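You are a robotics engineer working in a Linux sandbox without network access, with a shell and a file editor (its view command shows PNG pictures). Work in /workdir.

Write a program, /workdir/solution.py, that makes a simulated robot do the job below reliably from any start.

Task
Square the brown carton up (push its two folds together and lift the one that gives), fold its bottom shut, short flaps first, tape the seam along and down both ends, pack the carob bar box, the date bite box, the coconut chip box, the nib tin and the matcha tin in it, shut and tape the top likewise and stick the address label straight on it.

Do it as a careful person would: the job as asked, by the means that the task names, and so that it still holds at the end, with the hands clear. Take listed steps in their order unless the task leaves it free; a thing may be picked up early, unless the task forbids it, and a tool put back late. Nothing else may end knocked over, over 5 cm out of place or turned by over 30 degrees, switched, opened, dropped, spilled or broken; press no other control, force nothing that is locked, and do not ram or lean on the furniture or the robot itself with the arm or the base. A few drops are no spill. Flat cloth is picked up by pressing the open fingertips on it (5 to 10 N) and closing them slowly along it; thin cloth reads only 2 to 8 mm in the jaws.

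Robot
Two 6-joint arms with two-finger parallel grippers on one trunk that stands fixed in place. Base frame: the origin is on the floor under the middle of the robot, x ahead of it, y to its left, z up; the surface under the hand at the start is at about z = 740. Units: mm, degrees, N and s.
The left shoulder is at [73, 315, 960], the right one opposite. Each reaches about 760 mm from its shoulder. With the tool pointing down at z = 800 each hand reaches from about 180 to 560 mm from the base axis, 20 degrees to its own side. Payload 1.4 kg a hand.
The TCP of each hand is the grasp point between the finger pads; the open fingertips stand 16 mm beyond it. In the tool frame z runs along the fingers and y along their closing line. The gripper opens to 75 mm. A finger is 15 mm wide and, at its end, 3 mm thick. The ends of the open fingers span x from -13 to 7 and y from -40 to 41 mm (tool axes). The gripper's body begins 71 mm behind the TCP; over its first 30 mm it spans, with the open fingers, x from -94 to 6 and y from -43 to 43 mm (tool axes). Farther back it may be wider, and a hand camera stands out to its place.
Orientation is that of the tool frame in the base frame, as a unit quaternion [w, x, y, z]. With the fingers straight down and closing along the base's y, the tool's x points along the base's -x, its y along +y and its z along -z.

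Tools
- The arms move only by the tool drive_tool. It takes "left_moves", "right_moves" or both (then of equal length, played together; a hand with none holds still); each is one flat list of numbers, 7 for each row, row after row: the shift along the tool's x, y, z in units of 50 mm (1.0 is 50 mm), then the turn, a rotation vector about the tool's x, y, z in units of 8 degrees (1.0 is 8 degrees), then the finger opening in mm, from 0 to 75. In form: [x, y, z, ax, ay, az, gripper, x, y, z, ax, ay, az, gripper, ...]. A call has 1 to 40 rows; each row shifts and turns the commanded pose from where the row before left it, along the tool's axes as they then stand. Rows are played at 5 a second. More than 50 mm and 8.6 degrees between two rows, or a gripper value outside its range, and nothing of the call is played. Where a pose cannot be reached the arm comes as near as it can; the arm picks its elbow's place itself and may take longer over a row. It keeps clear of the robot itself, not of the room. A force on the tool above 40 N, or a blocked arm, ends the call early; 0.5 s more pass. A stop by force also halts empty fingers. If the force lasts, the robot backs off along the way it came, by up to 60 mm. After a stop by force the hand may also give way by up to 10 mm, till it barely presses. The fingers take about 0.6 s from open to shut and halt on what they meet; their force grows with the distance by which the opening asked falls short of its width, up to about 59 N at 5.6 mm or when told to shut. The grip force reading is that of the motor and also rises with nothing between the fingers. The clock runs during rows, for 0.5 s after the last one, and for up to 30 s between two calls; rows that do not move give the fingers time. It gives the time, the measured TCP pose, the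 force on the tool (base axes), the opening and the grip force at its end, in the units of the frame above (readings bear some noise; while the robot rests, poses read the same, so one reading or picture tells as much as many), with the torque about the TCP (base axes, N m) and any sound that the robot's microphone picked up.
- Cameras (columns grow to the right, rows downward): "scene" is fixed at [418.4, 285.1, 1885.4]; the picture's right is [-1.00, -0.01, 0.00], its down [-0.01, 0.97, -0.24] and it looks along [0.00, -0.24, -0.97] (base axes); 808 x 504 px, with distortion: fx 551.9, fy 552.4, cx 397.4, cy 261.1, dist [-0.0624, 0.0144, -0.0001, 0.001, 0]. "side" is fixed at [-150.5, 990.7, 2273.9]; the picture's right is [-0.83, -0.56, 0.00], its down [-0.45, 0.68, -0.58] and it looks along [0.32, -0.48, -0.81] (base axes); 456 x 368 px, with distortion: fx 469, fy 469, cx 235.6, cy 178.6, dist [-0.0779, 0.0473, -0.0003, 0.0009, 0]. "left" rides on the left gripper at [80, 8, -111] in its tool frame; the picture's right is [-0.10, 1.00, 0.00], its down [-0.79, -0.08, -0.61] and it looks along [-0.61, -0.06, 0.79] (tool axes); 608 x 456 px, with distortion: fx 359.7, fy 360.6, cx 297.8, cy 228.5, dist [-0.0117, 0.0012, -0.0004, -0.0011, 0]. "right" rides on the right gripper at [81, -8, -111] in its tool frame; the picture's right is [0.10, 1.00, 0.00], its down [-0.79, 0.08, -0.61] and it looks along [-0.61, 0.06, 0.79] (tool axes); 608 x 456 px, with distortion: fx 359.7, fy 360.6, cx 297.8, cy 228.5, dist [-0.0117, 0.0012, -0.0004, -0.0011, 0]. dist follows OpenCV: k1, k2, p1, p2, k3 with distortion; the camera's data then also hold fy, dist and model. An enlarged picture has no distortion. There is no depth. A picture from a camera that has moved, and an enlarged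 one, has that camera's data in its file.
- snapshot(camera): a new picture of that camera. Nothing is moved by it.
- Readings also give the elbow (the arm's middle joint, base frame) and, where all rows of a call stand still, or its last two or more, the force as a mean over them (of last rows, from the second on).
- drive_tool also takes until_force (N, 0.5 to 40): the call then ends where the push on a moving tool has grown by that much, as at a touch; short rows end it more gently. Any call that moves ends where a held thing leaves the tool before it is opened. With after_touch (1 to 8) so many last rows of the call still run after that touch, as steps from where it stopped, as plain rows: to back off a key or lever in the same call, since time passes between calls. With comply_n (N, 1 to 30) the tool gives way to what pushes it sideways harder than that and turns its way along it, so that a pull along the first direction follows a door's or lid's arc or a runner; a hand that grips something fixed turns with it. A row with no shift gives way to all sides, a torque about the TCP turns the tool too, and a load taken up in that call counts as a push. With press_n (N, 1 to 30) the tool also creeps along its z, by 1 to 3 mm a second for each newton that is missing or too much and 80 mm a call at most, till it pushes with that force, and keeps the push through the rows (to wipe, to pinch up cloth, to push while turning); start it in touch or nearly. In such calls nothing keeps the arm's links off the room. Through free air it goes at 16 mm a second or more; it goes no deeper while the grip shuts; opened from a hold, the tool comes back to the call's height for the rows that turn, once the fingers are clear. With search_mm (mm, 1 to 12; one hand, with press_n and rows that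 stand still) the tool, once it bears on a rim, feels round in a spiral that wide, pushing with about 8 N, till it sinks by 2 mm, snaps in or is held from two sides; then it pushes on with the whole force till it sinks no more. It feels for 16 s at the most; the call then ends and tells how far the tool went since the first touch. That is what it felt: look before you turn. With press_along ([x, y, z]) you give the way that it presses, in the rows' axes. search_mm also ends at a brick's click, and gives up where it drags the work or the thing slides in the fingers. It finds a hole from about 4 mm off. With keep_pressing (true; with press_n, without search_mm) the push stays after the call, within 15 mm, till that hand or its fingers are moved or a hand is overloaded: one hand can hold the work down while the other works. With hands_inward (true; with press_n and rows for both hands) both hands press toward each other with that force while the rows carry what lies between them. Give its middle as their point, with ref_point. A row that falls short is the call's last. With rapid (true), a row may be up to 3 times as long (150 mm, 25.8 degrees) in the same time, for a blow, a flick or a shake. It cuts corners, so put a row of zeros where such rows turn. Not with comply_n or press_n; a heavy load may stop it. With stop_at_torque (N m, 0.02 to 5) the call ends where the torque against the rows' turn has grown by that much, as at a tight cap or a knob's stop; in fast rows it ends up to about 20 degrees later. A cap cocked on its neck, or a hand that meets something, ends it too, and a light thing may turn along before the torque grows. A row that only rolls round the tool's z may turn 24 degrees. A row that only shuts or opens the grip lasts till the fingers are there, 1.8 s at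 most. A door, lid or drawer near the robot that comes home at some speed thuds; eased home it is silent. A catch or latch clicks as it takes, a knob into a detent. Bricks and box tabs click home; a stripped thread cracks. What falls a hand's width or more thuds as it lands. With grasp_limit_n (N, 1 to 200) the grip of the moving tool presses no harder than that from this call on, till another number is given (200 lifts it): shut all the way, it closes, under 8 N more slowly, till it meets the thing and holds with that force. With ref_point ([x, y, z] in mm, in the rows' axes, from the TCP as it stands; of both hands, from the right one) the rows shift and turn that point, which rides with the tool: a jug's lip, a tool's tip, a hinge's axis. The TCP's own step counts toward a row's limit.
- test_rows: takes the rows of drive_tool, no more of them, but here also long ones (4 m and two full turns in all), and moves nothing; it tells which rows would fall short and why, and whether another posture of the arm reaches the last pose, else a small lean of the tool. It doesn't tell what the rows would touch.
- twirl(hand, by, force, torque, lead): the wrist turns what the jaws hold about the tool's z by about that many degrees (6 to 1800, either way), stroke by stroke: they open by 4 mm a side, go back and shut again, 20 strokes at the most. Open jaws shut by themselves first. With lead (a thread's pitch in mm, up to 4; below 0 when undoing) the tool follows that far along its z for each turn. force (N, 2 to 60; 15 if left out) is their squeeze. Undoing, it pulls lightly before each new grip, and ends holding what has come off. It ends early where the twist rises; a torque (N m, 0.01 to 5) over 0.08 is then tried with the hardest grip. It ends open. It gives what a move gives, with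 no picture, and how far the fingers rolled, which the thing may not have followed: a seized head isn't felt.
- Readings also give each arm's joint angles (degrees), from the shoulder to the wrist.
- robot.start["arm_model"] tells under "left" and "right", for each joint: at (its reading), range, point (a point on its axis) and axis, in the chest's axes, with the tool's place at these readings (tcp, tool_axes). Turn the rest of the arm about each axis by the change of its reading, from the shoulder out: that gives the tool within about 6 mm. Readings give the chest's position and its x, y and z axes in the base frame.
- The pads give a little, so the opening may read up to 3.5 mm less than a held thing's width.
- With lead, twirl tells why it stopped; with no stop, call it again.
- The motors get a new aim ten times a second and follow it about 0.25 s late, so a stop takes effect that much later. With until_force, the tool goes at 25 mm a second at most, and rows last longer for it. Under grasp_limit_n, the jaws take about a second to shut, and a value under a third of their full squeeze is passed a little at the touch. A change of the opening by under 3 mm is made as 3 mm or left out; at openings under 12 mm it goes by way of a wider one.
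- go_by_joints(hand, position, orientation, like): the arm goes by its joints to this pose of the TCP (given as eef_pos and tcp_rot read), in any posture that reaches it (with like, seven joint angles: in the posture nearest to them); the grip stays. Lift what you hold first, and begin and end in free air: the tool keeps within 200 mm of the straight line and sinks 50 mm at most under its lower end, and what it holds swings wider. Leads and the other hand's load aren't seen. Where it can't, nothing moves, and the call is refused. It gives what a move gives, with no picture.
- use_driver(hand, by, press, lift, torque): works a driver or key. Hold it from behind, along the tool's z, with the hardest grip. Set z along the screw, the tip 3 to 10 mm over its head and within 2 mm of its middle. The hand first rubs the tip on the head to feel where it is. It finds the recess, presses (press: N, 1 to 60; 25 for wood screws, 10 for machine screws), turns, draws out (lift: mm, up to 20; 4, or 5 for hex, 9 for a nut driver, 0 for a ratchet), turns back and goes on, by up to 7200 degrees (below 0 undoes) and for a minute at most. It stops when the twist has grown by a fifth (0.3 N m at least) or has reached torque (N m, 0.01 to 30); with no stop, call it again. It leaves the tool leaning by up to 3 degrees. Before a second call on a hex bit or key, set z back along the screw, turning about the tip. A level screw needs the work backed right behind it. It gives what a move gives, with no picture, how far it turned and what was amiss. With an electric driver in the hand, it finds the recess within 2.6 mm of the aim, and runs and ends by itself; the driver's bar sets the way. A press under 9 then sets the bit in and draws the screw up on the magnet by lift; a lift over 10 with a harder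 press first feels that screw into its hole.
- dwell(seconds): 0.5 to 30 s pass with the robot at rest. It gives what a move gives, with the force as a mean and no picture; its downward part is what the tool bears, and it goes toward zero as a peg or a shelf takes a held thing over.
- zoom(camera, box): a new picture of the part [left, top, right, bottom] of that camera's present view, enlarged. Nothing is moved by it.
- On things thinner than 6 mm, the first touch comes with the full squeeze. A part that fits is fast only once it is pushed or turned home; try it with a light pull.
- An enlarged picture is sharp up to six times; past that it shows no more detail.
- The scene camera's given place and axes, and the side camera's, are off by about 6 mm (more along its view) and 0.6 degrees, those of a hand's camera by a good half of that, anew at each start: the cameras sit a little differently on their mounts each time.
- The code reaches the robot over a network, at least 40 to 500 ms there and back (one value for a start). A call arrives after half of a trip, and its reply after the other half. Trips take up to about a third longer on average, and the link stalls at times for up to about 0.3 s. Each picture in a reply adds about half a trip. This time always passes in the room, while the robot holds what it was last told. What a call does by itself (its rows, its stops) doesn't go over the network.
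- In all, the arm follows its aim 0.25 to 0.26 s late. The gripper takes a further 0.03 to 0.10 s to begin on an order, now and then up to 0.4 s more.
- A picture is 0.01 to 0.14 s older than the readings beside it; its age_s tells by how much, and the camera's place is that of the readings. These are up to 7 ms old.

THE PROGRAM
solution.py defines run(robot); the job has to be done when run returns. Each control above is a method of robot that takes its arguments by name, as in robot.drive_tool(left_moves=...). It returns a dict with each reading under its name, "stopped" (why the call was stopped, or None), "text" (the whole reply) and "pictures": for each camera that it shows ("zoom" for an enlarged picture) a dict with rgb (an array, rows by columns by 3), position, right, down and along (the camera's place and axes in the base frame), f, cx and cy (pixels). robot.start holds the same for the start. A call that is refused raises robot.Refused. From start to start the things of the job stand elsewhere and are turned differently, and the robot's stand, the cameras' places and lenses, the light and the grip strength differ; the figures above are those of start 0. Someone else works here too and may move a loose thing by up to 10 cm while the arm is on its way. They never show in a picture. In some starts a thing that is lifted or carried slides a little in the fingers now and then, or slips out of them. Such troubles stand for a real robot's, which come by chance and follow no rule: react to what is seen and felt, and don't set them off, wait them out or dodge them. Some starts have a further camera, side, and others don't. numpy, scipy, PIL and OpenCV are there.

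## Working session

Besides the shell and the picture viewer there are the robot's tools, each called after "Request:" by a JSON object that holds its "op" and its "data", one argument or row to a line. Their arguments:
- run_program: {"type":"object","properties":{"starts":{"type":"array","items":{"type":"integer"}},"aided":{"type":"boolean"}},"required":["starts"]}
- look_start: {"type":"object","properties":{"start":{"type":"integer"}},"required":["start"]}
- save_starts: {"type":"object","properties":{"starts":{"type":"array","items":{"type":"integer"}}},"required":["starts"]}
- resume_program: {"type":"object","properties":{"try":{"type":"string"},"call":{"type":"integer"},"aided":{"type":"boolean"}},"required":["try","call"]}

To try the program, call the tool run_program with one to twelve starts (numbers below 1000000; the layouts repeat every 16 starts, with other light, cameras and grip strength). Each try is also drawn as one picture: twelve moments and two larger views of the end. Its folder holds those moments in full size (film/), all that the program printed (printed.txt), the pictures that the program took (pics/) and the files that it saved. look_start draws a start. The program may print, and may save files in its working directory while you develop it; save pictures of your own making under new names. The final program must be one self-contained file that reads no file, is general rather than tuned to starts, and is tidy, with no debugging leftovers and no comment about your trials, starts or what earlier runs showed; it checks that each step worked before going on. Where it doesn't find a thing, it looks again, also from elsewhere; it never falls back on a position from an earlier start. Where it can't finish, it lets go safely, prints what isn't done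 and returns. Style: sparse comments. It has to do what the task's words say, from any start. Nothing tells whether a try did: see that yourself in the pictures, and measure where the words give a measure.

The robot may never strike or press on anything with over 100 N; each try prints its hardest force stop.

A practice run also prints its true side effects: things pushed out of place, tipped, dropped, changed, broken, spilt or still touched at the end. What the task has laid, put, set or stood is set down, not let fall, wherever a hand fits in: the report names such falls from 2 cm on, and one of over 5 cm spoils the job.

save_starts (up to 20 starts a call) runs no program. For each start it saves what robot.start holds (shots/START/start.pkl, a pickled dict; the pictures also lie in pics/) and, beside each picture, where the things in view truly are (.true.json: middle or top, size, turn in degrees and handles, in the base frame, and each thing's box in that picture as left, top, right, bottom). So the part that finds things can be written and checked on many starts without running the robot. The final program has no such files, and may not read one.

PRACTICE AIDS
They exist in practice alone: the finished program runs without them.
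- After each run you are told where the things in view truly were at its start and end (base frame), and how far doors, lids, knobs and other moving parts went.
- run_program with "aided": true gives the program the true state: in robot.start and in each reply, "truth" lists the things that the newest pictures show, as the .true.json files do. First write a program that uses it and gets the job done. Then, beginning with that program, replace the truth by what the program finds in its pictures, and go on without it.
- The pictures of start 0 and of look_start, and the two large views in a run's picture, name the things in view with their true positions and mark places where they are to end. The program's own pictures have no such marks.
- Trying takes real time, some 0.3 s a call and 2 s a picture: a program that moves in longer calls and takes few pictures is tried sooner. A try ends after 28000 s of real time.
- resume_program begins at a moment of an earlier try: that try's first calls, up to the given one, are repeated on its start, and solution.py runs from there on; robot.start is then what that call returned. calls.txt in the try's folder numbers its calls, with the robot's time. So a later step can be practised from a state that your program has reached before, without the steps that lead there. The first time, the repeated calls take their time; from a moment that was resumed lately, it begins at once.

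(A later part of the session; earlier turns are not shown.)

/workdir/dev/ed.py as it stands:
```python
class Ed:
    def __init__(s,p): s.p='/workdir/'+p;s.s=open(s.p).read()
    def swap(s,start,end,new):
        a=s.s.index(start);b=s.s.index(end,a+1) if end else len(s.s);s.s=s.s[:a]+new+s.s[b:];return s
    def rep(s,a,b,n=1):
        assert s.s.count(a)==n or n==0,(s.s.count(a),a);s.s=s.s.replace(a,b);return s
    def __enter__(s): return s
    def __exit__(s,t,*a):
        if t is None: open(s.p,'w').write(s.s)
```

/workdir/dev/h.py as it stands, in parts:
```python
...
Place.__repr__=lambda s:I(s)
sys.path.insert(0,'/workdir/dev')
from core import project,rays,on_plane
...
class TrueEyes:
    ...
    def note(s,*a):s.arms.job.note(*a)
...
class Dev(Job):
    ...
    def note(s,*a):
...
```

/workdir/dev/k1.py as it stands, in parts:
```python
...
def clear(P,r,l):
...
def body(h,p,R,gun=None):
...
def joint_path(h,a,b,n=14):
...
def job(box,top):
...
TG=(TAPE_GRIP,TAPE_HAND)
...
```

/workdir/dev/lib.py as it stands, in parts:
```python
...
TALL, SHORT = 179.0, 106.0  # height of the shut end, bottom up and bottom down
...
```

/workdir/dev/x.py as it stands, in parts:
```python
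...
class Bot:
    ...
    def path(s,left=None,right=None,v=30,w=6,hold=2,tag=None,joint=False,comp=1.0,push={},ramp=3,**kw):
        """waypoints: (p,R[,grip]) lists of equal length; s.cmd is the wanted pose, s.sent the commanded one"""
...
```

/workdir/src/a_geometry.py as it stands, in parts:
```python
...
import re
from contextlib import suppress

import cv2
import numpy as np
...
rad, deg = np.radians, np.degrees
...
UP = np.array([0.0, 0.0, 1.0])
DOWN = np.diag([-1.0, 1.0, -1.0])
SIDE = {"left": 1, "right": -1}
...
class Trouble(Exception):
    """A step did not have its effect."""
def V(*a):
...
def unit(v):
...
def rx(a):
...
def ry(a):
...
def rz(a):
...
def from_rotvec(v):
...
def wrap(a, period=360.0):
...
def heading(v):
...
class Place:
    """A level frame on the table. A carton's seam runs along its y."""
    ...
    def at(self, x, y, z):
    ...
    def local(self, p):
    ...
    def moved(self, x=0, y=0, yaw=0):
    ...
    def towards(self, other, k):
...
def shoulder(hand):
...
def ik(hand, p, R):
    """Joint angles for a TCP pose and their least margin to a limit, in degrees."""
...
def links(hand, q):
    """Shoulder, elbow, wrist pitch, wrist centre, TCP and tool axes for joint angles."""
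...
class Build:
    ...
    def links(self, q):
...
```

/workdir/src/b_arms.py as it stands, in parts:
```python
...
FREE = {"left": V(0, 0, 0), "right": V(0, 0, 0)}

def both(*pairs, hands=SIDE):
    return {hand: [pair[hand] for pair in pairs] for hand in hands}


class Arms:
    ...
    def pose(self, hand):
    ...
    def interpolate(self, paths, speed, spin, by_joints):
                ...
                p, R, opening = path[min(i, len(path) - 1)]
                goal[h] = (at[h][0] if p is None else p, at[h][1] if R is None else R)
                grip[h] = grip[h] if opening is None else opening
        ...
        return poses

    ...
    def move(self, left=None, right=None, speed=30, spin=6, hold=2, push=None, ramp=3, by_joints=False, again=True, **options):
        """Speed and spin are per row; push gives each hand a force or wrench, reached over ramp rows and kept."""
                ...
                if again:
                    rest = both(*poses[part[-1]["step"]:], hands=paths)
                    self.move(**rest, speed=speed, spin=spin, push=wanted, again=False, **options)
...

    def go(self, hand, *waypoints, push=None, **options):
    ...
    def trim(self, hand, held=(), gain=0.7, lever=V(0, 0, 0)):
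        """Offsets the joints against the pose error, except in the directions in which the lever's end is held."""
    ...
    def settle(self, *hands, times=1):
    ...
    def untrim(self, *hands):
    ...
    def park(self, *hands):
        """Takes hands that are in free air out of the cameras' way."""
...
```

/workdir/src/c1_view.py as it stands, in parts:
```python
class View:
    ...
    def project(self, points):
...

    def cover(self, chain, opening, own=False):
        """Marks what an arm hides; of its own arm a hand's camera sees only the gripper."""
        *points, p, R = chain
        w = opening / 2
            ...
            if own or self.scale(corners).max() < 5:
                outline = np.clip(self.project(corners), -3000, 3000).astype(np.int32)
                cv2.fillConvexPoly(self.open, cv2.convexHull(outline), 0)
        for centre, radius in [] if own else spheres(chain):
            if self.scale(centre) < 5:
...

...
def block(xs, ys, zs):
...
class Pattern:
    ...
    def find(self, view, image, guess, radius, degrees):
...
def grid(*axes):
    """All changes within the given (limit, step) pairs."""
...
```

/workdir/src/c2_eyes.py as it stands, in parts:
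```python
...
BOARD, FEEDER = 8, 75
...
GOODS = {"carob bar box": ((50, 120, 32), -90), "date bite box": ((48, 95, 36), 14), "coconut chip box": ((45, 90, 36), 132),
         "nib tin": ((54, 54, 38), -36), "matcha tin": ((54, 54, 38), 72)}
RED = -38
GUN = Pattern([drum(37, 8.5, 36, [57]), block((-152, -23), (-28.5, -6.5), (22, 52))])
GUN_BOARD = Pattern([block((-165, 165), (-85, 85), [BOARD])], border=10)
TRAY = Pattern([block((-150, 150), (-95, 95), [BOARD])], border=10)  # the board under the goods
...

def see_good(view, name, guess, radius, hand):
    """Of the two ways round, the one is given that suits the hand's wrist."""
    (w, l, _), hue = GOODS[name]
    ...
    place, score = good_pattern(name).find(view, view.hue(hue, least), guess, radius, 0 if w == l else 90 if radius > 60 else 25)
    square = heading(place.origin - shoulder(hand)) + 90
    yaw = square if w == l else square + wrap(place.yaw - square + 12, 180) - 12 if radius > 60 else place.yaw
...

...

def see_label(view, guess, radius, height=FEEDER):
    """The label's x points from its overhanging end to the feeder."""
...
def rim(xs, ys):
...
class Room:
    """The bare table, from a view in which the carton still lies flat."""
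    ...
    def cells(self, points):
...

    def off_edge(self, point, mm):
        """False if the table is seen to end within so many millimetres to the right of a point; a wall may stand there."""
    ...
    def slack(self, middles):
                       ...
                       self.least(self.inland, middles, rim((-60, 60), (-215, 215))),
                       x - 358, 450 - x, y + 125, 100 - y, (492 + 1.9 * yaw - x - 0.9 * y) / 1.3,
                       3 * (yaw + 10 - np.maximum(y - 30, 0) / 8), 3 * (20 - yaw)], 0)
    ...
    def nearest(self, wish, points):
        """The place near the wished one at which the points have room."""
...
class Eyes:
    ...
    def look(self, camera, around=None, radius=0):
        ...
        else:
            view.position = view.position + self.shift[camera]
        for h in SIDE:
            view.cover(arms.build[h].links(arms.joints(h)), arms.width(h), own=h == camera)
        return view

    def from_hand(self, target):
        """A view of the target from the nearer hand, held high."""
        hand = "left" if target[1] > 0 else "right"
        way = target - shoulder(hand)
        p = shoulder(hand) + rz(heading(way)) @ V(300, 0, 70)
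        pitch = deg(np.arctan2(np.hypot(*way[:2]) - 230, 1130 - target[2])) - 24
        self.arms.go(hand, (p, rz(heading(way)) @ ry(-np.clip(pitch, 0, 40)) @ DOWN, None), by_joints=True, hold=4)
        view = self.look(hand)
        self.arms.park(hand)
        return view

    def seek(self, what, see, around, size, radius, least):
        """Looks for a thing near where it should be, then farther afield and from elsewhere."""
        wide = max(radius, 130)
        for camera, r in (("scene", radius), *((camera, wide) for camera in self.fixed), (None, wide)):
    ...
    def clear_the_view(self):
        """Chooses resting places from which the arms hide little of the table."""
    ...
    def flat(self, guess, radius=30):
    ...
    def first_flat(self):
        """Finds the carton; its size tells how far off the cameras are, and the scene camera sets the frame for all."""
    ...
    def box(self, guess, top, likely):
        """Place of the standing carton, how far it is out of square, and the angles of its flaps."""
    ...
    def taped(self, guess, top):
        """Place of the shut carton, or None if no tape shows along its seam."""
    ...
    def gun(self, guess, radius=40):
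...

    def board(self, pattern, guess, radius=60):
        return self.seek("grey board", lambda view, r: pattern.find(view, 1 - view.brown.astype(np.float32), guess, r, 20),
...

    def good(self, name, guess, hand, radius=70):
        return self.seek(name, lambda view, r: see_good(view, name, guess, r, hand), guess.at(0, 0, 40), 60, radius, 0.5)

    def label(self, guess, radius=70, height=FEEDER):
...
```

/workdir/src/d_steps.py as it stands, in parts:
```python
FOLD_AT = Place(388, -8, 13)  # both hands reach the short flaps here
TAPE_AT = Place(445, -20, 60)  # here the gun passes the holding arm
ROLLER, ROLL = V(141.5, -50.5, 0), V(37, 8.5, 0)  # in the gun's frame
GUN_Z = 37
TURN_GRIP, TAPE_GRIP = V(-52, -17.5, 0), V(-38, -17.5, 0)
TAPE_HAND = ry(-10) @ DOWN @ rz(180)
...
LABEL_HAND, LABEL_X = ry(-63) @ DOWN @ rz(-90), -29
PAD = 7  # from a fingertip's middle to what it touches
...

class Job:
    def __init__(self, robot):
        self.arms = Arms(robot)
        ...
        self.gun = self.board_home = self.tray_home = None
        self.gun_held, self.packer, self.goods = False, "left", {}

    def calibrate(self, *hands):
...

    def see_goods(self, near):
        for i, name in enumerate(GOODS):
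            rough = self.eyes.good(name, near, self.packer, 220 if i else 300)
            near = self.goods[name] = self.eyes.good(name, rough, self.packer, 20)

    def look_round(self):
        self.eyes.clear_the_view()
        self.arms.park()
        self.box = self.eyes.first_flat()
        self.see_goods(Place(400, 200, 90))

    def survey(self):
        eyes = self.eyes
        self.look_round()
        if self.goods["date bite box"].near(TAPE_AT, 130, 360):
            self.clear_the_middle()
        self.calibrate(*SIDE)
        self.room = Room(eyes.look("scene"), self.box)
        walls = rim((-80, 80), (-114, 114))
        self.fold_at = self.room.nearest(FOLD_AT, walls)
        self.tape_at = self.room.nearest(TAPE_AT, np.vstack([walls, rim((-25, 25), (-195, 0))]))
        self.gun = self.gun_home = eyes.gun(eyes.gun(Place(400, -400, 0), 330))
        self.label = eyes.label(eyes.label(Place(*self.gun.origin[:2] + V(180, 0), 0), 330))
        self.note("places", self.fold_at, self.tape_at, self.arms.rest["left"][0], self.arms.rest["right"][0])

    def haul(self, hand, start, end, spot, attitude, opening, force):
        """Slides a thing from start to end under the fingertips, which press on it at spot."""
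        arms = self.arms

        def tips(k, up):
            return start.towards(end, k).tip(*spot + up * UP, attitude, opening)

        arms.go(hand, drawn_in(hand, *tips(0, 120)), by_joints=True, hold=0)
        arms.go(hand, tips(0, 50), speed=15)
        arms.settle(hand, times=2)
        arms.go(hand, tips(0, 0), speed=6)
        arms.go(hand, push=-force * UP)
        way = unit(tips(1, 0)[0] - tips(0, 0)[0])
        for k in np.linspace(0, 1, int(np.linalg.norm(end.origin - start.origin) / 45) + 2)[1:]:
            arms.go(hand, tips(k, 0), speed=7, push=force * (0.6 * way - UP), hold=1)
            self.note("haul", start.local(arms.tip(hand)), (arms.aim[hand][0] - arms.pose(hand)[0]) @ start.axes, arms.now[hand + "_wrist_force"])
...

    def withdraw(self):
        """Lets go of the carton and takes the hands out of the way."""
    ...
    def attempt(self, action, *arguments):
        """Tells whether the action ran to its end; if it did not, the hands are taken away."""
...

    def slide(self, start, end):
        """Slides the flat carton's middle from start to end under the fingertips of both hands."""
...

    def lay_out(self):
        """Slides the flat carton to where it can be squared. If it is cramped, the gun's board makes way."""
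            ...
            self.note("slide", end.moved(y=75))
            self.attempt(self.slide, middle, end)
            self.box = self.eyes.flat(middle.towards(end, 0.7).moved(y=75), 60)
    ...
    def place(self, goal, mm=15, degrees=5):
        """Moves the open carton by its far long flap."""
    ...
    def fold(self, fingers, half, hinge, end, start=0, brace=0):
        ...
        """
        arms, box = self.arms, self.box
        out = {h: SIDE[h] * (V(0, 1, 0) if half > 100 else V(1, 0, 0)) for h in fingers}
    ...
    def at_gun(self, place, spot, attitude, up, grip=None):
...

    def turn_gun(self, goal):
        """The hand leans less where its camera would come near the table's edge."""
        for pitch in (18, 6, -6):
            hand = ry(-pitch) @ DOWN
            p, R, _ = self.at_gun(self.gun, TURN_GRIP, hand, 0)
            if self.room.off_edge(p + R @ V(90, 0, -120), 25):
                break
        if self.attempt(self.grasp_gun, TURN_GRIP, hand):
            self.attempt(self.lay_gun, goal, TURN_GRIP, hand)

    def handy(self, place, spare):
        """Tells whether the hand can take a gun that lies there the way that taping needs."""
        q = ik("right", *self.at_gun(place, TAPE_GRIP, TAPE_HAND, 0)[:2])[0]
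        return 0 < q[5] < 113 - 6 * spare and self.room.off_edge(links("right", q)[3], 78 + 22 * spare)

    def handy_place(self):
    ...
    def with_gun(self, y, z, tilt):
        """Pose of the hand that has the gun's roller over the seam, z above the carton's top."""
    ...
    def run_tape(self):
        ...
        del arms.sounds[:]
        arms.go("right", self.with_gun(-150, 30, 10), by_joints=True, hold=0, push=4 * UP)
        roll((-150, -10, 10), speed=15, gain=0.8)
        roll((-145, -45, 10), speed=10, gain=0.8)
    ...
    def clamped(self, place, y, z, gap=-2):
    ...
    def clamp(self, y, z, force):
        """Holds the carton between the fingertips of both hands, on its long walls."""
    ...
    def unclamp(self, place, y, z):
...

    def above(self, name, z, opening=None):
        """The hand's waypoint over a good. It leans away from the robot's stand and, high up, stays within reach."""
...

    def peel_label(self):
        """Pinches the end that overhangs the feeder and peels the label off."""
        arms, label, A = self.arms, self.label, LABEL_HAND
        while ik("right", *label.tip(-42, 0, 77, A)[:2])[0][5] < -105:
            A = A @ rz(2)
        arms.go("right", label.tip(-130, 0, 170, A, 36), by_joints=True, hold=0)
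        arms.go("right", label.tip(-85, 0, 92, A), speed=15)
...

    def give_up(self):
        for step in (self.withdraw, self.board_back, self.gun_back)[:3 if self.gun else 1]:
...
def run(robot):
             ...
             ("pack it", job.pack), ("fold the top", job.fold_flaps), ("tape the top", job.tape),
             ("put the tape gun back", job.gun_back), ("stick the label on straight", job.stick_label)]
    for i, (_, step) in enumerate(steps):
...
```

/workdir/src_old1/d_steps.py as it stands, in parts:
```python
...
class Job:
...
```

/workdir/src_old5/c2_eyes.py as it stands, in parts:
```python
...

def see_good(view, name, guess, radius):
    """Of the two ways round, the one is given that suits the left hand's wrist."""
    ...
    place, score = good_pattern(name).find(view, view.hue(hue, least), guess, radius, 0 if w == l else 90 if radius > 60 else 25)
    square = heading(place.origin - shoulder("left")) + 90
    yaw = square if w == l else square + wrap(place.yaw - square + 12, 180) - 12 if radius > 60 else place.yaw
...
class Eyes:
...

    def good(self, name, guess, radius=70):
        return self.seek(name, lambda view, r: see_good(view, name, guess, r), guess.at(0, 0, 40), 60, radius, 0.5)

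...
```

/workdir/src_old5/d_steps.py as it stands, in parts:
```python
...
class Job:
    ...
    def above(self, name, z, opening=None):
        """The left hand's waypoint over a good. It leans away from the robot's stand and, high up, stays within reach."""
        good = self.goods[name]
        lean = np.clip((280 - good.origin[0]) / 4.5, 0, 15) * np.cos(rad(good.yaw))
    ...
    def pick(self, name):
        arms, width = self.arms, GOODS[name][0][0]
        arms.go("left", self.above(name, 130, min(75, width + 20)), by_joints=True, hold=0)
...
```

```bash
cd /workdir && cp -r src src_old6 && cat > /tmp/e1.py <<'E'
import sys;sys.path.insert(0,'/workdir/dev')
from ed import Ed
with Ed('src/b_arms.py') as e:
    e.rep('''def both(*pairs''','''def leaned(hand, p, R):
    """A pose that would stretch the arm is leaned outward about the fingertips."""
    tip, axis = p + 16 * R[:, 2], rz(heading(p - shoulder(hand)))[:, 1]
    for angle in range(21):
        S = from_rotvec(-angle * axis) @ R
        if ik(hand, tip - 16 * S[:, 2], S)[0][2] > 33:
            return tip - 16 * S[:, 2], S
    return p, R


def both(*pairs''')
    e.rep("goal[h] = (at[h][0] if p is None else p, at[h][1] if R is None else R)","goal[h] = leaned(h, at[h][0] if p is None else p, at[h][1] if R is None else R)")
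with Ed('src/c2_eyes.py') as e:
    e.rep('''RED = -38
''','''RED = -38
PLATFORM = block((-86, 163), (-440, 440), (808, 858))  # the arms stand on it
''')
    e.rep('''def see_label(view''','''def see_board(view, pattern, guess, radius):
    """Only what lies within the table's outline counts, as a board may overhang a floor that is as grey."""
    wood = cv2.morphologyEx(view.brown.astype(np.uint8), cv2.MORPH_OPEN, np.ones((9, 9)))
    if wood.any():
        view.open *= cv2.fillConvexPoly(np.zeros_like(wood), cv2.convexHull(cv2.findNonZero(wood)), 1)
    return pattern.find(view, 1 - view.brown.astype(np.float32), guess, radius, 20)


def see_label(view''')
    e.rep('''            view.position = view.position + self.shift[camera]
''','''            view.position = view.position + self.shift[camera]
            view.hide(PLATFORM)
''')
    e.swap('''    def from_hand(self, target):''','''    def seek(self''','''    def from_hand(self, target):
        """A view of the target from the nearer hand, held high."""
        hand = "left" if target[1] > 0 else "right"
        away, poses = heading(target - shoulder(hand)), []
        for r, swing, pitch, roll in grid((30, 30), (20, 20), (20, 5), (100, 25)) + V(270, 0, 20, 0):
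            p, R = shoulder(hand) + rz(away + swing) @ V(r, 0, 60), rz(away + swing) @ ry(-pitch) @ DOWN @ rz(roll)
            off_centre = np.linalg.norm(unit((target - p) @ R - V(80, 0, -111)) - V(-0.39, 0, 0.92))
            poses.append((off_centre + (300 - r + 2 * abs(swing) + abs(roll)) / 1500 + (ik(hand, p, R)[1] < 2), p, R))
        self.arms.go(hand, (*min(poses, key=lambda pose: pose[0])[1:], None), by_joints=True, hold=4)
        view = self.look(hand)
        self.arms.park(hand)
        return view

''')
    e.swap('''    def board(self, pattern''','''    def good(self''','''    def board(self, pattern, guess):
        return self.seek("grey board", lambda view, r: see_board(view, pattern, guess, r), guess.at(0, 0, BOARD), 170, 80, 0.5)

''')
    e.rep("y + 125, 100 - y","y + 150, 100 - y")
with Ed('src/c1_view.py') as e:
    e.swap('''    def cover(self, chain''','''        *points, p, R = chain''','''    def hide(self, corners):
        outline = np.clip(self.project(corners), -3000, 3000).astype(np.int32)
        cv2.fillConvexPoly(self.open, cv2.convexHull(outline), 0)

    def cover(self, chain, opening, own=False):
        """Marks what an arm hides; of its own arm a hand's camera sees only the gripper."""
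''')
    e.rep('''                outline = np.clip(self.project(corners), -3000, 3000).astype(np.int32)
                cv2.fillConvexPoly(self.open, cv2.convexHull(outline), 0)
        for centre''','''                self.hide(corners)
        for centre''')
with Ed('src/d_steps.py') as e:
    e.rep('''ROLLER, ROLL =''','''ASIDE = Place(325, -100, 13), Place(428, -90, 53)  # the same, where the goods had to make way
ROLLER, ROLL =''')
    e.rep('''class Job:
''','''def poking(hand, tip):
    """Waypoint of shut fingertips at a point, leaning the more the farther out it is."""
    far = tip - shoulder(hand)
    R = rz(heading(far)) @ ry(-np.interp(np.hypot(*far[:2]), [400, 540], [12, 26])) @ DOWN
    return tip - 16 * R[:, 2], R, 0


def off_platform(p, R):
    """How far the gripper's body stays from the robot's platform."""
    points = p + block(np.linspace(-94, 6, 6), (-43, 43), (-71, -100)) @ R.T
    return np.linalg.norm(points - np.clip(points, PLATFORM[0], PLATFORM[-1]), axis=1).min()


def miss(place, goal):
    return np.linalg.norm(place.origin - goal.origin) + 1.5 * abs(place.yaw - goal.yaw)


def shoves(board, pattern):
    """Pushes on a board's edges at which a fingertip does not slip: where the board ends, the spot, its normal, the way."""
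    for turn in (0, 90, 180, 270):
        frame, (depth, width) = board.moved(yaw=turn), np.abs(pattern.solids[0][0] @ rz(turn))[:2]
        for lever, slant, by in grid((0.8, 0.2), (48, 12), (45, 15)) + V(0, 0, 60):
            arm, way = frame.axes @ V(-depth, lever * width, 0), rz(frame.yaw + slant) @ V(by, 0, 0)
            spin = np.cross(arm, way) / (95 ** 2 + arm @ arm)
            shift = way - np.cross(spin, arm)
            if abs(wrap(heading(shift) - frame.yaw)) < 28:
                yield Place(*(board.origin + shift)[:2], board.yaw + deg(spin[2])), board.origin + arm, frame.axes[:, 0], way


class Job:
''')
    e.rep('''        self.gun_held, self.packer, self.goods = False, "left", {}
''','''        self.gun_held, self.goods = False, {}
''')
    e.swap('''    def see_goods(self''','''    def withdraw(self''','''    def see_goods(self, near):
        """Also gives the place of the board under them."""
        for i, name in enumerate(GOODS):
            rough = self.eyes.good(name, near, 220 if i else 300)
            near = self.goods[name] = self.eyes.good(name, rough, 20)
        carob, _, coconut, *_ = (good.origin for good in self.goods.values())
        return Place(*carob[:2], heading(coconut - carob)).moved(x=110)

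    def look_round(self):
        self.eyes.clear_the_view()
        self.arms.park()
        self.box = self.eyes.first_flat()
        self.tray = self.see_goods(Place(400, 200, 90))

    def survey(self):
        self.look_round()
        right_side, places = self.tray.moved(y=-670), (FOLD_AT, TAPE_AT)
        if self.tray.near(TAPE_AT, 130, 360):
            self.clear_the_middle()
            self.draw_out()
            places = ASIDE
        self.take_stock(right_side, places)

    def take_stock(self, right_side, places):
        eyes = self.eyes
        self.calibrate(*SIDE)
        self.room = Room(eyes.look("scene"), self.box)
        walls = rim((-80, 80), (-114, 114))
        self.fold_at = self.room.nearest(places[0], walls)
        self.tape_at = self.room.nearest(places[1], np.vstack([walls, rim((-25, 25), (-195, 0))]))
        self.gun = self.gun_home = eyes.gun(eyes.gun(right_side.moved(x=-20), 330))
        self.label = eyes.label(eyes.label(Place(*self.gun.origin[:2], right_side.yaw).moved(x=180), 330))
        self.note("places", self.fold_at, self.tape_at, self.arms.rest["left"][0], self.arms.rest["right"][0])

    def clear_the_middle(self):
        """Pushes the goods' board from where the hands have to work to the table's near left corner."""
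        home = self.tray_home = self.eyes.board(TRAY, self.tray)
        self.calibrate("right")
        self.room = Room(self.eyes.look("scene"), self.box)
        x, y = (max(by for by in range(0, 145, 3) if not by or self.room.inside(home.at(*by * way)) > spare)
                for way, spare in ((V(-1, 0, 0), 38), (V(0, 1, 0), 48)))
        self.note("corner", x, y)
        self.tray = self.move_board("right", TRAY, home, home.moved(x=45 - x))
        self.tray = self.move_board("right", TRAY, self.tray, home.moved(-x, y, 32))
        self.see_goods(self.tray)

    def draw_out(self):
        """Draws the flat carton out from under the robot's platform."""
        for _ in range(4):
            self.box = self.eyes.flat(self.box, 80)
            middle = self.box.moved(y=-75)
            if middle.origin[0] > 300:
                return
            end = Place(*ASIDE[0].at(0, -90, 0)[:2], middle.yaw)
            self.attempt(self.slide, middle, end, {"right": 125 * unit(end.origin - middle.origin)})
            self.box = middle.towards(end, 0.7).moved(y=75)
        raise Trouble("the flat carton would not come out")

''')
    e.swap('''    def slide(self, start, end):''','''    def lay_out(self''','''    def slide(self, start, end, spots):
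        """Slides the flat carton's middle from start to end under fingertips that stand off it by spots."""
        arms = self.arms

        def tips(k, up):
            middle, turn = start.towards(end, k).at(0, 0, 9 + up), rz((k - 0.5) * (end.yaw - start.yaw))
            return {h: poking(h, middle + turn @ spot) for h, spot in spots.items()}

        arms.move(**both(tips(0, 110)), by_joints=True, hold=0)
        arms.move(**both(tips(0, 25)), hold=0)
        arms.move(**both(tips(0, 3)), speed=6, hold=0)
        arms.move(push={h: -4 * UP for h in spots})
        way = {h: tips(1, 0)[h][0] - tips(0, 0)[h][0] for h in spots}
        push = {h: 3 * w / max(np.linalg.norm(w), 10) - 3.5 * UP for h, w in way.items()}
        arms.move(**both(*[tips(k, 3) for k in np.linspace(0, 1, 7)[1:]]), speed=7, push=push, hold=3)
        for _ in range(2):
            for h in spots:
                arms.trim(h, [UP], 0.8)
            arms.move(push=push)
        self.note("slide lag", *[arms.aim[h][0] - arms.pose(h)[0] for h in spots])
        arms.untrim()
        arms.move(push=FREE)
        arms.move(**both(tips(1, 25), tips(1, 110)), speed=20, hold=0)
        arms.park()

    def shove(self, hand, spot, normal, way, z):
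        """Pushes on a board's edge. The fingertips slide on the table or, beyond its edge, keep the height z."""
        arms, start = self.arms, spot - 20 * normal
        z, held = (-2, [UP]) if self.room.inside(start) > 15 else (z, [])
        arms.go(hand, poking(hand, start + 110 * UP), by_joints=True, hold=0)
        arms.go(hand, poking(hand, start + 20 * UP), speed=15)
        arms.settle(hand)
        arms.go(hand, poking(hand, start + z * UP), speed=4)
        for k in np.linspace(0, 1, int(np.linalg.norm(way) / 25) + 2):
            arms.trim(hand, held, 0.6)
            arms.go(hand, poking(hand, spot - PAD * normal + k * way + z * UP), speed=4, push=5 * k ** 0.2 * unit(way))
            self.note("shove", arms.aim[hand][0] - arms.pose(hand)[0], arms.tip(hand), arms.now[hand + "_wrist_force"])
            if np.linalg.norm(arms.aim[hand][0] - arms.pose(hand)[0]) > 25:
                break
        arms.untrim(hand)
        back = arms.tip(hand) - 15 * normal
        arms.go(hand, poking(hand, back + 8 * UP), poking(hand, back + 110 * UP), speed=10, hold=0, push=FREE[hand])
        arms.park(hand)

    def move_board(self, hand, pattern, board, goal):
        """Gives the place that the board has got to."""
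        def cost(shove):
            end, spot, normal, way = shove
            start = spot - 20 * normal
            on_card = np.all(np.abs(self.box.moved(y=-75).local(start))[:2] < (135, 195))
            awkward = any(p[0] < 275 or np.linalg.norm((p - shoulder(hand))[:2]) > 565 for p in (start, spot + way))
            return miss(end, goal) + 25 * on_card + 500 * awkward

        for z in (5, 3, 7) * 3:
            board = self.eyes.board(pattern, board)
            end, *push = min(shoves(board, pattern), key=cost)
            self.note("plan", board, end, goal, *push)
            if miss(board, goal) < 14 or miss(end, goal) > miss(board, goal) - 7:
                break
            self.attempt(self.shove, hand, *push, z)
            board = board.towards(end, 0.7)
        if not board.near(goal, 35, 18):
            raise Trouble("a board would not move")
        return board

    def move_gun_board(self, goal):
        self.board = self.move_board("right", GUN_BOARD, self.board, goal)
        self.gun = self.eyes.gun(self.board.moved(yaw=10))

    def make_room(self):
        if self.board_home:
            raise Trouble("there is no room to square the carton")
        self.board = self.board_home = self.eyes.board(GUN_BOARD, self.gun.moved(yaw=-10))
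        self.move_gun_board(self.board.moved(y=-70))
        self.box = self.eyes.flat(self.box)
        self.room = Room(self.eyes.look("scene"), self.box)

    def board_back(self):
        if self.board_home:
            self.move_gun_board(self.board_home)

''')
    e.rep("self.attempt(self.slide, middle, end)","self.attempt(self.slide, middle, end, {h: V(0, 95 * s, 0) for h, s in SIDE.items()})")
    e.swap('''    def turn_gun(self, goal):''','''        if self.attempt(self.grasp_gun, TURN''','''    def turn_gun(self, goal):
        """The hand leans so that it stays clear of the platform, and its camera of the table's edge."""
        for lean, pitch in product((0, 10, 18), (18, 6, -6)):
            hand = rx(lean) @ ry(-pitch) @ DOWN
            (p, R), end = (self.at_gun(place, TURN_GRIP, hand, 0)[:2] for place in (self.gun, goal))
            if self.room.off_edge(p + R @ V(90, 0, -120), 25) and min(off_platform(p, R), off_platform(*end)) > 14:
                break
        else:
            hand = ry(6) @ DOWN
''')
    e.rep('''        q = ik("right", *self.at_gun(place, TAPE_GRIP, TAPE_HAND, 0)[:2])[0]
        return 0 < q[5] < 113 - 6 * spare and self.room.off_edge(links("right", q)[3], 78 + 22 * spare)
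''','''        pose = self.at_gun(place, TAPE_GRIP, TAPE_HAND, 0)[:2]
        q = ik("right", *pose)[0]
        return (0 < q[5] < 113 - 6 * spare and off_platform(*pose) > 16 + 16 * spare
                and self.room.off_edge(links("right", q)[3], 78 + 22 * spare))
''')
    e.rep('''    def give_up(self):''','''    def set_aside(self, goal):
        self.clamp(-15, 80, 9)
        self.arms.move(**both(self.clamped(goal, -15, 82)), speed=8)
        self.unclamp(goal, -15, 82)

    def tray_back(self):
        """Moves the carton off the place of the goods' board, and that board back."""
        if not self.tray_home:
            return
        for _ in range(4):
            x, y, _ = self.tray_home.local(self.box.origin)
            if y < -195:
                self.move_board("left", TRAY, self.tray, self.tray_home)
                return
            goal = Place(*self.tray_home.at(x + 25, -220, 0)[:2], self.box.yaw)
            self.attempt(self.set_aside, goal)
            self.box = self.eyes.taped(goal, self.top) or self.box
        raise Trouble("the carton would not make way for the goods' board")

    def give_up(self):''')
    e.rep('''("stick the label on straight", job.stick_label)]''','''("stick the label on straight", job.stick_label),
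             ("tidy up", job.tray_back)]''')
with Ed('src/c2_eyes.py') as e:
    e.rep('''    def off_edge(self''','''    def inside(self, point):
        return self.inland[tuple(self.cells(point)[::-1])]

    def off_edge(self''')
    e.rep("def see_good(view, name, guess, radius, hand):","def see_good(view, name, guess, radius):")
    e.rep("suits the hand's wrist","suits the left wrist")
    e.rep("heading(place.origin - shoulder(hand)) + 90",'heading(place.origin - shoulder("left")) + 90')
    e.rep("def good(self, name, guess, hand, radius=70):","def good(self, name, guess, radius=70):")
    e.rep("see_good(view, name, guess, r, hand), guess.at","see_good(view, name, guess, r), guess.at")
with Ed('src/a_geometry.py') as e:
    e.rep("from contextlib import suppress\n","from contextlib import suppress\nfrom itertools import product\n")
with Ed('src/b_arms.py') as e:
    e.rep('''def both(*pairs, hands=SIDE):
    return {hand: [pair[hand] for pair in pairs] for hand in hands}''','''def both(*pairs):
    """Turns a series of waypoints for each hand into a path for each hand."""
    return {hand: [pair[hand] for pair in pairs] for hand in pairs[0]}''')
    e.rep('''rest = both(*poses[part[-1]["step"]:], hands=paths)''','''rest = both(*poses[part[-1]["step"]:])''')
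E
python /tmp/e1.py && grep -n "packer\|hands=fingers" src/*.py
```

```text
src/d_steps.py:436:        arms.move(**both(tips(start, 22, 50), hands=fingers), by_joints=True, hold=0)
src/d_steps.py:437:        arms.move(**both(tips(start, 22), hands=fingers), speed=10)
src/d_steps.py:439:        arms.move(**both(tips(start), hands=fingers), speed=10)
src/d_steps.py:447:            arms.move(**both(tips(goal), hands=fingers), speed=8, hold=1, ramp=2, push=push)
src/d_steps.py:456:        return both(tips(end - 20, 0, 4), tips(45, 10, 20), tips(20, 10, 55), hands=fingers)
src/d_steps.py:790:        hand, good = self.packer, self.goods[name]
src/d_steps.py:796:        arms, hand, width = self.arms, self.packer, GOODS[name][0][0]
src/d_steps.py:814:        arms, hand, box = self.arms, self.packer, self.box
src/d_steps.py:836:        arms, hand = self.arms, self.packer
src/d_steps.py:844:        hand = self.packer
src/d_steps.py:858:                self.goods[name] = self.eyes.good(name, self.goods[name], self.packer)
```

```bash
cd /workdir && cat > /tmp/e2.py <<'E'
import sys,re;sys.path.insert(0,'/workdir/dev')
s=open('src/d_steps.py').read()
s=s.replace(', hands=fingers)',')')
a,b=s.index('    def above(self'),s.index('    def peel_label(self')
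t=s[a:b]
t=t.replace('hand, good = self.packer, self.goods[name]','good = self.goods[name]').replace('arms, hand, width = self.arms, self.packer, ','arms, width = self.arms, ')
t=t.replace('arms, hand, box = self.arms, self.packer, self.box','arms, box = self.arms, self.box').replace('arms, hand = self.arms, self.packer','arms = self.arms')
t=t.replace('        hand = self.packer\n','').replace(', self.packer)',')').replace('guess, r, hand)','guess, r)')
t=re.sub(r'([(\[])hand\b',r'\1"left"',t)
s=s[:a]+t+s[b:]
open('src/d_steps.py','w').write(s);print(t)
E
python /tmp/e2.py | head -32; python build.py </dev/null; cd dev; cat > k4.py <<'E'
from k3 import *
for box in(Place(430,-85,53),Place(428,-125,53)):
  for l,g in((11,Place(-10,-516,-14)),(14,Place(-30,-591,-17))):
    j=job(box,SHORT);w2=j.at_gun(g,TAPE_GRIP,TAPE_HAND,140);out=[]
    for v in[(-150,103,10),(-120,120,10),(-90,110,0),(-60,130,0),(-100,150,0)]:
        e=j.with_gun(*v);P=joint_path('right',w2,e);out.append(I(np.min([clear(*body('right',*w,TG),l) for w in P],0)[0])+'/'+I(ik('right',*e[:2])[1]))
    print(I(box),l,out)
for lab in(Place(206,-633,-44),Place(230,-723,-56),Place(763,-272,0),Place(610,-352,0)):
  for pitch in(63,55,48):
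    A=ry(-pitch)@DOWN@rz(-90)
    while ik("right", *lab.tip(-42, 0, 77, A)[:2])[0][5] < -105: A = A @ rz(2)
    print(I(lab),pitch,[I(ik('right',*lab.tip(x,0,z,A)[:2])[1]) for x,z in((-130,170),(-100,170),(-75,150),(-85,92),(-75,90),(-42,77),(-42,140),(-80,215))],I(clear(*body('right',*lab.tip(-85,0,92,A)[:2]),11)[1]))
E
python k4.py
```

```text
    def above(self, name, z, opening=None):
        """The hand's waypoint over a good. It leans away from the robot's stand and, high up, stays within reach."""
        good = self.goods[name]
        lean = np.clip((280 - good.origin[0]) / 4.5, 0, 15) * np.cos(rad(good.yaw))
        p, R, _ = good.tip(lean * max(z - 45, 0) / 60, 0, z, along_seam(STOW[name][3], lean) if z < 200 else along_seam(14))
        return drawn_in("left", p, R, opening) if z > 100 else (p, R, opening)

    def pick(self, name):
        arms, width = self.arms, GOODS[name][0][0]
        arms.go("left", self.above(name, 130, min(75, width + 20)), by_joints=True, hold=0)
        for _ in range(4):
            arms.go("left", self.above(name, 70), speed=15)
            arms.settle("left")
            before = self.goods[name]
            good = self.eyes.below("left", lambda view, guess, r: see_good(view, name, guess, r), before, 0.3)
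            self.goods[name] = good
            if good.near(before, 7, 6):
                break
        arms.go("left", self.above(name, 21), speed=9)
        arms.settle("left")
        self.shut_on("left", name, width - 5, width + 6, 11)
        arms.untrim("left")
        arms.go("left", self.above(name, 70), speed=8, hold=0)
        arms.go("left", self.above(name, 215), speed=20, hold=0)

    def stow(self, name):
        arms, box = self.arms, self.box
        x, y, z, _, pitch = STOW[name]
        lean = -13 * np.sign(x)

        def inside(k, up, opening=None):
            return box.tip(k * x, y + (1 - k) * (-26 - y) * 0.5, up, along_seam(pitch, k * lean), opening)
430,-85,53 11 ['24/29', '43/31', '63/39', '83/42', '72/38']
430,-85,53 14 ['38/29', '58/31', '77/39', '94/42', '85/38']
428,-125,53 11 ['24/24', '45/26', '65/33', '85/35', '74/32']
428,-125,53 14 ['39/24', '59/26', '80/33', '99/35', '89/32']
206,-633,-44 63 ['-11', '2', '-1', '-8', '-6', '-1', '2', '8'] -5
206,-633,-44 55 ['-8', '3', '7', '-3', '-1', '3', '9', '8'] 1
206,-633,-44 48 ['-4', '5', '10', '3', '5', '9', '15', '9'] 11
230,-723,-56 63 ['4', '9', '12', '8', '10', '17', '19', '19'] 33
230,-723,-56 55 ['12', '17', '19', '12', '15', '21', '21', '20'] 58
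230,-723,-56 48 ['17', '19', '20', '18', '20', '21', '21', '19'] 75
763,-272,0 63 ['33', '32', '32', '32', '32', '32', '32', '32'] 229
763,-272,0 55 ['34', '33', '33', '33', '33', '33', '33', '33'] 244
763,-272,0 48 ['34', '34', '34', '34', '34', '33', '31', '34'] 252
610,-352,0 63 ['23', '27', '27', '27', '27', '27', '27', '27'] 118
610,-352,0 55 ['27', '27', '27', '27', '27', '27', '27', '27'] 151
610,-352,0 48 ['27', '27', '27', '27', '27', '27', '27', '27'] 182
```

```bash
cd /workdir && cat > /tmp/e3.py <<'E'
import sys;sys.path.insert(0,'/workdir/dev')
from ed import Ed
with Ed('src/d_steps.py') as e:
    e.rep('''        arms.go("right", self.with_gun(-150, 30, 10), by_joints=True, hold=0, push=4 * UP)
''','''        arms.go("right", self.with_gun(-95, 240 - self.top, 0), by_joints=True, hold=0, push=4 * UP)
        arms.go("right", self.with_gun(-150, 30, 10), speed=20, hold=0)
''')
    e.rep('''        arms, label, A = self.arms, self.label, LABEL_HAND
''','''        arms, label = self.arms, self.label
        A = ry(np.interp(np.linalg.norm((label.origin - shoulder("right"))[:2]), [370, 520], [15, 0])) @ LABEL_HAND
''')
    e.rep("label.tip(-130, 0, 170, A, 36)","label.tip(-105, 0, 170, A, 36)")
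E
python /tmp/e3.py; python build.py <<'E'
def run(robot):
    j=Dev(robot)
    j.do('survey');j.view('scene',V(350,-150,760),420,'end')
E
```

```text
(no output)
```

Request:
{"op": "run_program", "data": {
  "starts": [11,14],
  "aided": true
}}

```text
start 11: the program ran to its end; ended at 365 s after 167 calls; force stops 0; side effects: goods board was pushed out of place; picture: runs/141_start11/film.png
truly, at the start (base frame, mm): brown carton middle [265.0, -236.0, 742.0], turned -156.0 degrees; carob bar box middle [357.0, 47.0, 764.0], turned -134.0 degrees; brown carton inside top [247.0, -195.0, 818.0], turned -156.0 degrees; date bite box middle [414.0, -9.0, 766.0], turned -134.0 degrees; coconut chip box middle [468.0, -62.0, 766.0], turned -134.0 degrees; nib tin middle [551.0, -80.0, 767.0], turned -134.0 degrees; matcha tin middle [488.0, -145.0, 767.0], turned -134.0 degrees; address label middle [206.0, -633.0, 815.0], turned -133.0 degrees; brown carton left top flap middle [331.0, -300.0, 748.0], turned to 0.0 degrees (shut 90.0, open 0.0); brown carton front top flap middle [301.0, -318.0, 742.0], turned to 0.0 degrees (shut 90.0, open 0.0); brown carton left wall middle [297.0, -222.0, 748.0], turned to 2.0 degrees (shut 90.0, open 0.0); brown carton back top flap middle [163.0, -378.0, 751.0], turned to 0.0 degrees (shut 90.0, open 0.0); brown carton back wall middle [128.0, -297.0, 751.0], turned to 178.0 degrees (shut 90.0, open 0.0); brown carton left bottom flap middle [263.0, -144.0, 748.0], turned to 0.0 degrees (shut 90.0, open 0.0); brown carton front bottom flap middle [229.0, -155.0, 742.0], turned to 0.0 degrees (shut 90.0, open 0.0); brown carton back bottom flap middle [92.0, -215.0, 751.0], turned to 0.0 degrees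 (shut 90.0, open 0.0)
truly, at the end (base frame, mm): brown carton middle [265.0, -236.0, 742.0], turned -156.0 degrees; carob bar box middle [299.0, 163.0, 764.0], turned -99.0 degrees; brown carton inside top [247.0, -195.0, 818.0], turned -156.0 degrees; date bite box middle [378.0, 152.0, 766.0], turned -99.0 degrees; coconut chip box middle [452.0, 141.0, 766.0], turned -99.0 degrees; nib tin middle [530.0, 175.0, 767.0], turned -99.0 degrees; matcha tin middle [509.0, 118.0, 767.0], turned -98.0 degrees; address label middle [206.0, -633.0, 815.0], turned -133.0 degrees; brown carton back top flap middle [163.0, -378.0, 751.0], turned to 0.0 degrees (shut 90.0, open 0.0); brown carton back wall middle [128.0, -297.0, 751.0], turned to 178.0 degrees (shut 90.0, open 0.0); red tape gun middle [-7.0, -503.0, 777.0], turned -34.0 degrees; brown carton front top flap middle [301.0, -318.0, 742.0], turned to 0.0 degrees (shut 90.0, open 0.0); tape gun board middle [-2.0, -499.0, 744.0], turned -134.0 degrees; brown carton back bottom flap middle [92.0, -215.0, 751.0], turned to 0.0 degrees (shut 90.0, open 0.0); brown carton left top flap middle [331.0, -300.0, 748.0], turned to 0.0 degrees (shut 90.0, open 0.0); label feeder middle [225.0, -651.0, 777.0], turned -133.0 degrees
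truly, parts that move: brown carton left top flap turns from 90 (shut) to 0 (open) degrees: 0 at the start, 0 to 0 on the way, 0 at the end; brown carton front top flap turns from 90 (shut) to 0 (open) degrees: 0 at the start, 0 to 0 on the way, 0 at the end; brown carton left wall turns from 90 (shut) to 0 (open) degrees: 2 at the start, 2 to 2 on the way, 2 at the end; brown carton back top flap turns from 90 (shut) to 0 (open) degrees: 0 at the start, 0 to 0 on the way, 0 at the end; brown carton back wall turns from 90 (shut) to 0 (open) degrees: 178 at the start, 178 to 178 on the way, 178 at the end; brown carton left bottom flap turns from 90 (shut) to 0 (open) degrees: 0 at the start, 0 to 0 on the way, 0 at the end; brown carton front bottom flap turns from 90 (shut) to 0 (open) degrees: 0 at the start, 0 to 0 on the way, 0 at the end; brown carton back bottom flap turns from 90 (shut) to 0 (open) degrees: 0 at the start, 0 to 0 on the way, 0 at the end
5,147,-12 359,-103,740 1,1,0 76,72,0
#64 shove 7,6,-1 346,-114,739 -5,-6,3
#65 shove 12,10,-2 356,-104,740 -9,-9,3
#66 shove -4,-5,-3 389,-74,741 -6,-6,2
#67 shove 10,8,-2 390,-73,740 -11,-10,4
#68 shove -30,-26,-16 447,-23,754 -6,-5,2
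#72 saw grey board scene 380,78,-26 0.67 err -6,-5,-1
#72 plan 380,78,-26 412,152,-12 415,147,-12 367,-21,740 0,1,0 55,71,0
#77 shove 3,6,-1 360,-34,739 -5,-5,2
#78 shove 10,9,-2 366,-20,740 -9,-11,3
#79 shove 23,24,-2 367,-18,740 -11,-14,7
#83 saw grey board scene 381,79,-25 0.67 err -6,-4,-1
#83 plan 381,79,-25 412,153,-12 415,147,-12 367,-20,740 0,1,0 55,71,0
#88 shove -1,2,-2 365,-28,740 -5,-6,1
#89 shove 8,12,-2 369,-21,740 -9,-10,3
#90 shove 21,26,-2 369,-18,740 -10,-14,7
#94 saw grey board scene 381,79,-25 0.67 err -6,-4,-1
#94 plan 381,79,-25 412,154,-12 415,147,-12 367,-20,740 0,1,0 55,72,0
#99 shove 4,7,-1 361,-33,739 -6,-6,2
#100 shove 9,11,-2 369,-19,740 -9,-12,4
#101 shove 1,2,-1 391,8,739 -9,-10,2
#102 shove -1,2,-1 407,26,739 -9,-11,3
#103 shove -2,4,-1 421,41,739 -10,-14,2
#107 saw grey board scene 422,134,-8 0.53 err 13,-6,0
#107 plan 422,134,-8 419,147,-11 415,147,-12 409,40,740 0,1,0 -7,13,0
#112 shove 0,1,-1 408,32,739 -6,-6,2
#113 shove 3,4,-1 397,43,739 -5,-12,3
#117 saw grey board scene 423,134,-8 0.53 err 14,-6,0
#117 plan 423,134,-8 421,147,-11 415,147,-12 410,40,740 0,1,0 -7,13,0
#122 shove -2,1,-1 411,32,739 -5,-5,2
#123 shove 4,4,-1 398,43,739 -4,-12,4
#127 saw grey board scene 425,134,-8 0.53 err 16,-6,0
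#127 plan 425,134,-8 421,148,-10 415,147,-12 441,36,740 0,1,0 -7,13,0
#132 shove -1,1,-1 442,27,739 -7,-7,3
#133 shove 2,2,-1 431,40,739 -5,-11,4
#137 saw grey board scene 421,135,-8 0.53 err 12,-5,0
#137 plan 421,135,-8 419,147,-11 415,147,-12 408,41,740 0,1,0 -7,13,0
#142 shove 0,5,-1 407,29,739 -7,-8,3
#143 shove -1,3,-1 401,43,739 -4,-11,3
#147 saw grey board scene 426,135,-8 0.53 err 17,-7,0
#147 plan 426,135,-8 424,147,-11 415,147,-12 413,40,740 0,1,0 -7,13,0
#152 shove -1,4,-1 412,29,739 -6,-8,3
#153 shove 4,3,-1 401,44,739 -6,-12,3
#157 saw carob bar box scene 297,151,-8 0.71 err -4,-5,1
#158 saw carob bar box scene 297,151,-8 0.73 err -4,-5,1
#159 MISSED date bite box scene 377,140,-8 0.27 err -3,-5,1
#160 MISSED date bite box scene 377,140,-8 0.27 err -3,-5,1
#161 MISSED date bite box side 380,141,-12 0.48 err 0,-4,-3
#165 MISSED date bite box hand 499,186,104 0.20 err 119,41,-67
#165 FAILED END the date bite box was not found ['survey', 'clear_the_middle', 'see_goods', 'good', 'seek']

start 14: the program ran to its end; ended at 460 s after 224 calls; force stops 0; side effects: goods board was pushed out of place; picture: runs/141_start14/film.png
truly, at the start (base frame, mm): brown carton middle [274.0, -226.0, 742.0], turned -114.0 degrees; carob bar box middle [350.0, 38.0, 764.0], turned -134.0 degrees; brown carton inside top [233.0, -208.0, 818.0], turned -114.0 degrees; date bite box middle [408.0, -18.0, 766.0], turned -134.0 degrees; coconut chip box middle [461.0, -70.0, 766.0], turned -134.0 degrees; nib tin middle [544.0, -88.0, 767.0], turned -134.0 degrees; matcha tin middle [482.0, -153.0, 767.0], turned -134.0 degrees; address label middle [230.0, -723.0, 815.0], turned -146.0 degrees; brown carton back top flap middle [294.0, -399.0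, 751.0], turned to 0.0 degrees (shut 90.0, open 0.0); brown carton back wall middle [213.0, -363.0, 751.0], turned to 178.0 degrees (shut 90.0, open 0.0); brown carton back bottom flap middle [132.0, -326.0, 751.0], turned to 0.0 degrees (shut 90.0, open 0.0); brown carton front top flap middle [355.0, -262.0, 742.0], turned to 0.0 degrees (shut 90.0, open 0.0); brown carton left top flap middle [366.0, -228.0, 748.0], turned to 0.0 degrees (shut 90.0, open 0.0); brown carton left wall middle [288.0, -194.0, 748.0], turned to 2.0 degrees (shut 90.0, open 0.0); brown carton front bottom flap middle [193.0, -190.0, 742.0], turned to 0.0 degrees (shut 90.0, open 0.0); brown carton left bottom flap middle [211.0, -159.0, 748.0], turned to 0.0 degrees (shut 90.0, open 0.0)
truly, at the end (base frame, mm): brown carton middle [278.0, -222.0, 742.0], turned -114.0 degrees; carob bar box middle [270.0, 133.0, 764.0], turned -107.0 degrees; brown carton inside top [238.0, -203.0, 818.0], turned -114.0 degrees; date bite box middle [347.0, 110.0, 766.0], turned -106.0 degrees; coconut chip box middle [419.0, 89.0, 766.0], turned -106.0 degrees; nib tin middle [501.0, 111.0, 767.0], turned -107.0 degrees; matcha tin middle [475.0, 26.0, 767.0], turned -106.0 degrees; address label middle [230.0, -723.0, 815.0], turned -146.0 degrees; brown carton back wall middle [217.0, -359.0, 751.0], turned to 178.0 degrees (shut 90.0, open 0.0); brown carton back bottom flap middle [136.0, -322.0, 751.0], turned to 0.0 degrees (shut 90.0, open 0.0); brown carton back top flap middle [298.0, -395.0, 751.0], turned to 0.0 degrees (shut 90.0, open 0.0); red tape gun middle [-30.0, -591.0, 777.0], turned -17.0 degrees; brown carton front bottom flap middle [197.0, -185.0, 742.0], turned to 0.0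 degrees (shut 90.0, open 0.0); brown carton front top flap middle [359.0, -258.0, 742.0], turned to 0.0 degrees (shut 90.0, open 0.0); tape gun board middle [-26.0, -586.0, 744.0], turned -117.0 degrees; brown carton left wall middle [293.0, -190.0, 748.0], turned to 2.0 degrees (shut 90.0, open 0.0)
truly, parts that move: brown carton back top flap turns from 90 (shut) to 0 (open) degrees: 0 at the start, 0 to 0 on the way, 0 at the end; brown carton back wall turns from 90 (shut) to 0 (open) degrees: 178 at the start, 178 to 178 on the way, 178 at the end; brown carton back bottom flap turns from 90 (shut) to 0 (open) degrees: 0 at the start, 0 to 0 on the way, 0 at the end; brown carton front top flap turns from 90 (shut) to 0 (open) degrees: 0 at the start, 0 to 0 on the way, 0 at the end; brown carton left top flap turns from 90 (shut) to 0 (open) degrees: 0 at the start, 0 to 0 on the way, 0 at the end; brown carton left wall turns from 90 (shut) to 0 (open) degrees: 2 at the start, 2 to 2 on the way, 2 at the end; brown carton front bottom flap turns from 90 (shut) to 0 (open) degrees: 0 at the start, 0 to 0 on the way, 0 at the end; brown carton left bottom flap turns from 90 (shut) to 0 (open) degrees: 0 at the start, 0 to 0 on the way, 0 at the end
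,7,-2 354,-18,740 -5,-6,4
#90 shove 5,9,-3 362,-9,741 -9,-10,4
#91 shove 14,19,-3 363,-8,741 -11,-14,5
#95 saw grey board scene 362,96,-18 0.58 err -3,-2,0
#95 plan 362,96,-18 371,119,-12 372,122,-12 361,-3,740 0,1,0 20,22,0
#100 shove 4,9,-2 354,-20,740 -6,-8,5
#101 shove 5,8,-3 364,-7,740 -8,-10,4
#102 shove 13,18,-3 365,-7,740 -11,-13,7
#106 saw grey board scene 361,98,-17 0.53 err -3,-2,1
#106 plan 361,98,-17 371,120,-11 372,122,-12 362,-2,740 0,1,0 20,23,0
#111 shove 5,10,-2 355,-19,740 -6,-7,5
#112 shove 6,8,-3 363,-6,741 -9,-11,6
#113 shove 15,19,-3 364,-6,741 -11,-14,8
#117 saw grey board scene 361,100,-17 0.53 err -4,-2,0
#117 plan 361,100,-17 370,122,-11 372,122,-12 362,0,740 0,1,0 20,23,0
#122 shove 4,11,-2 355,-18,740 -6,-8,5
#123 shove 6,9,-3 363,-5,741 -9,-12,5
#124 shove 15,20,-3 364,-5,740 -11,-14,8
#128 saw grey board scene 363,99,-17 0.52 err -3,-2,0
#128 plan 363,99,-17 372,122,-11 372,122,-12 363,0,740 0,1,0 20,23,0
#133 shove 4,8,-2 357,-15,740 -6,-7,4
#134 shove 4,9,-3 366,-5,741 -7,-10,3
#135 shove 13,19,-3 367,-5,741 -12,-13,7
#139 saw grey board scene 363,100,-17 0.57 err -2,-2,0
#139 plan 363,100,-17 372,123,-11 372,122,-12 364,1,740 0,1,0 20,23,0
#144 shove 5,9,-2 356,-16,740 -5,-6,4
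#145 shove 4,8,-3 368,-3,741 -7,-9,5
#146 shove 13,18,-3 368,-3,741 -10,-14,7
#150 saw grey board scene 363,102,-16 0.51 err -3,-2,0
#150 plan 363,102,-16 372,125,-10 372,122,-12 366,2,740 0,1,0 19,23,0
#155 shove 6,9,-2 358,-14,740 -5,-6,4
#156 shove 4,9,-3 369,-2,741 -9,-11,3
#157 shove 13,19,-3 370,-1,741 -12,-14,7
#161 saw carob bar box scene 259,131,-16 0.85 err -3,-4,1
#162 saw carob bar box scene 259,131,-16 0.88 err -3,-4,1
#163 saw date bite box scene 336,110,-16 0.83 err -3,-2,0
#164 saw date bite box scene 335,110,-16 0.82 err -4,-2,0
#165 saw coconut chip box scene 407,89,-16 0.77 err -4,-2,0
#166 saw coconut chip box scene 406,89,-16 0.74 err -5,-2,0
#167 saw nib tin scene 488,112,66 0.80 err -5,-1,83
#168 saw nib tin scene 487,112,66 0.75 err -6,-1,83
#169 saw matcha tin scene 463,27,56 0.78 err -4,-1,72
#170 saw matcha tin scene 463,27,56 0.75 err -4,-1,72
#171 saw flat carton scene 265,-223,-23 0.72 err 0,0,1
#178 slide lag -3,-3,4
#184 saw flat carton scene 266,-223,-23 0.71 err 0,0,1
#191 slide lag -3,-4,4
#197 saw flat carton scene 268,-221,-23 0.72 err 0,0,1
#204 slide lag -4,-4,4
#210 saw flat carton scene 269,-220,-23 0.72 err 0,0,1
#217 slide lag -3,-4,4
#222 FAILED END the flat carton would not come out ['survey', 'draw_out']
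```

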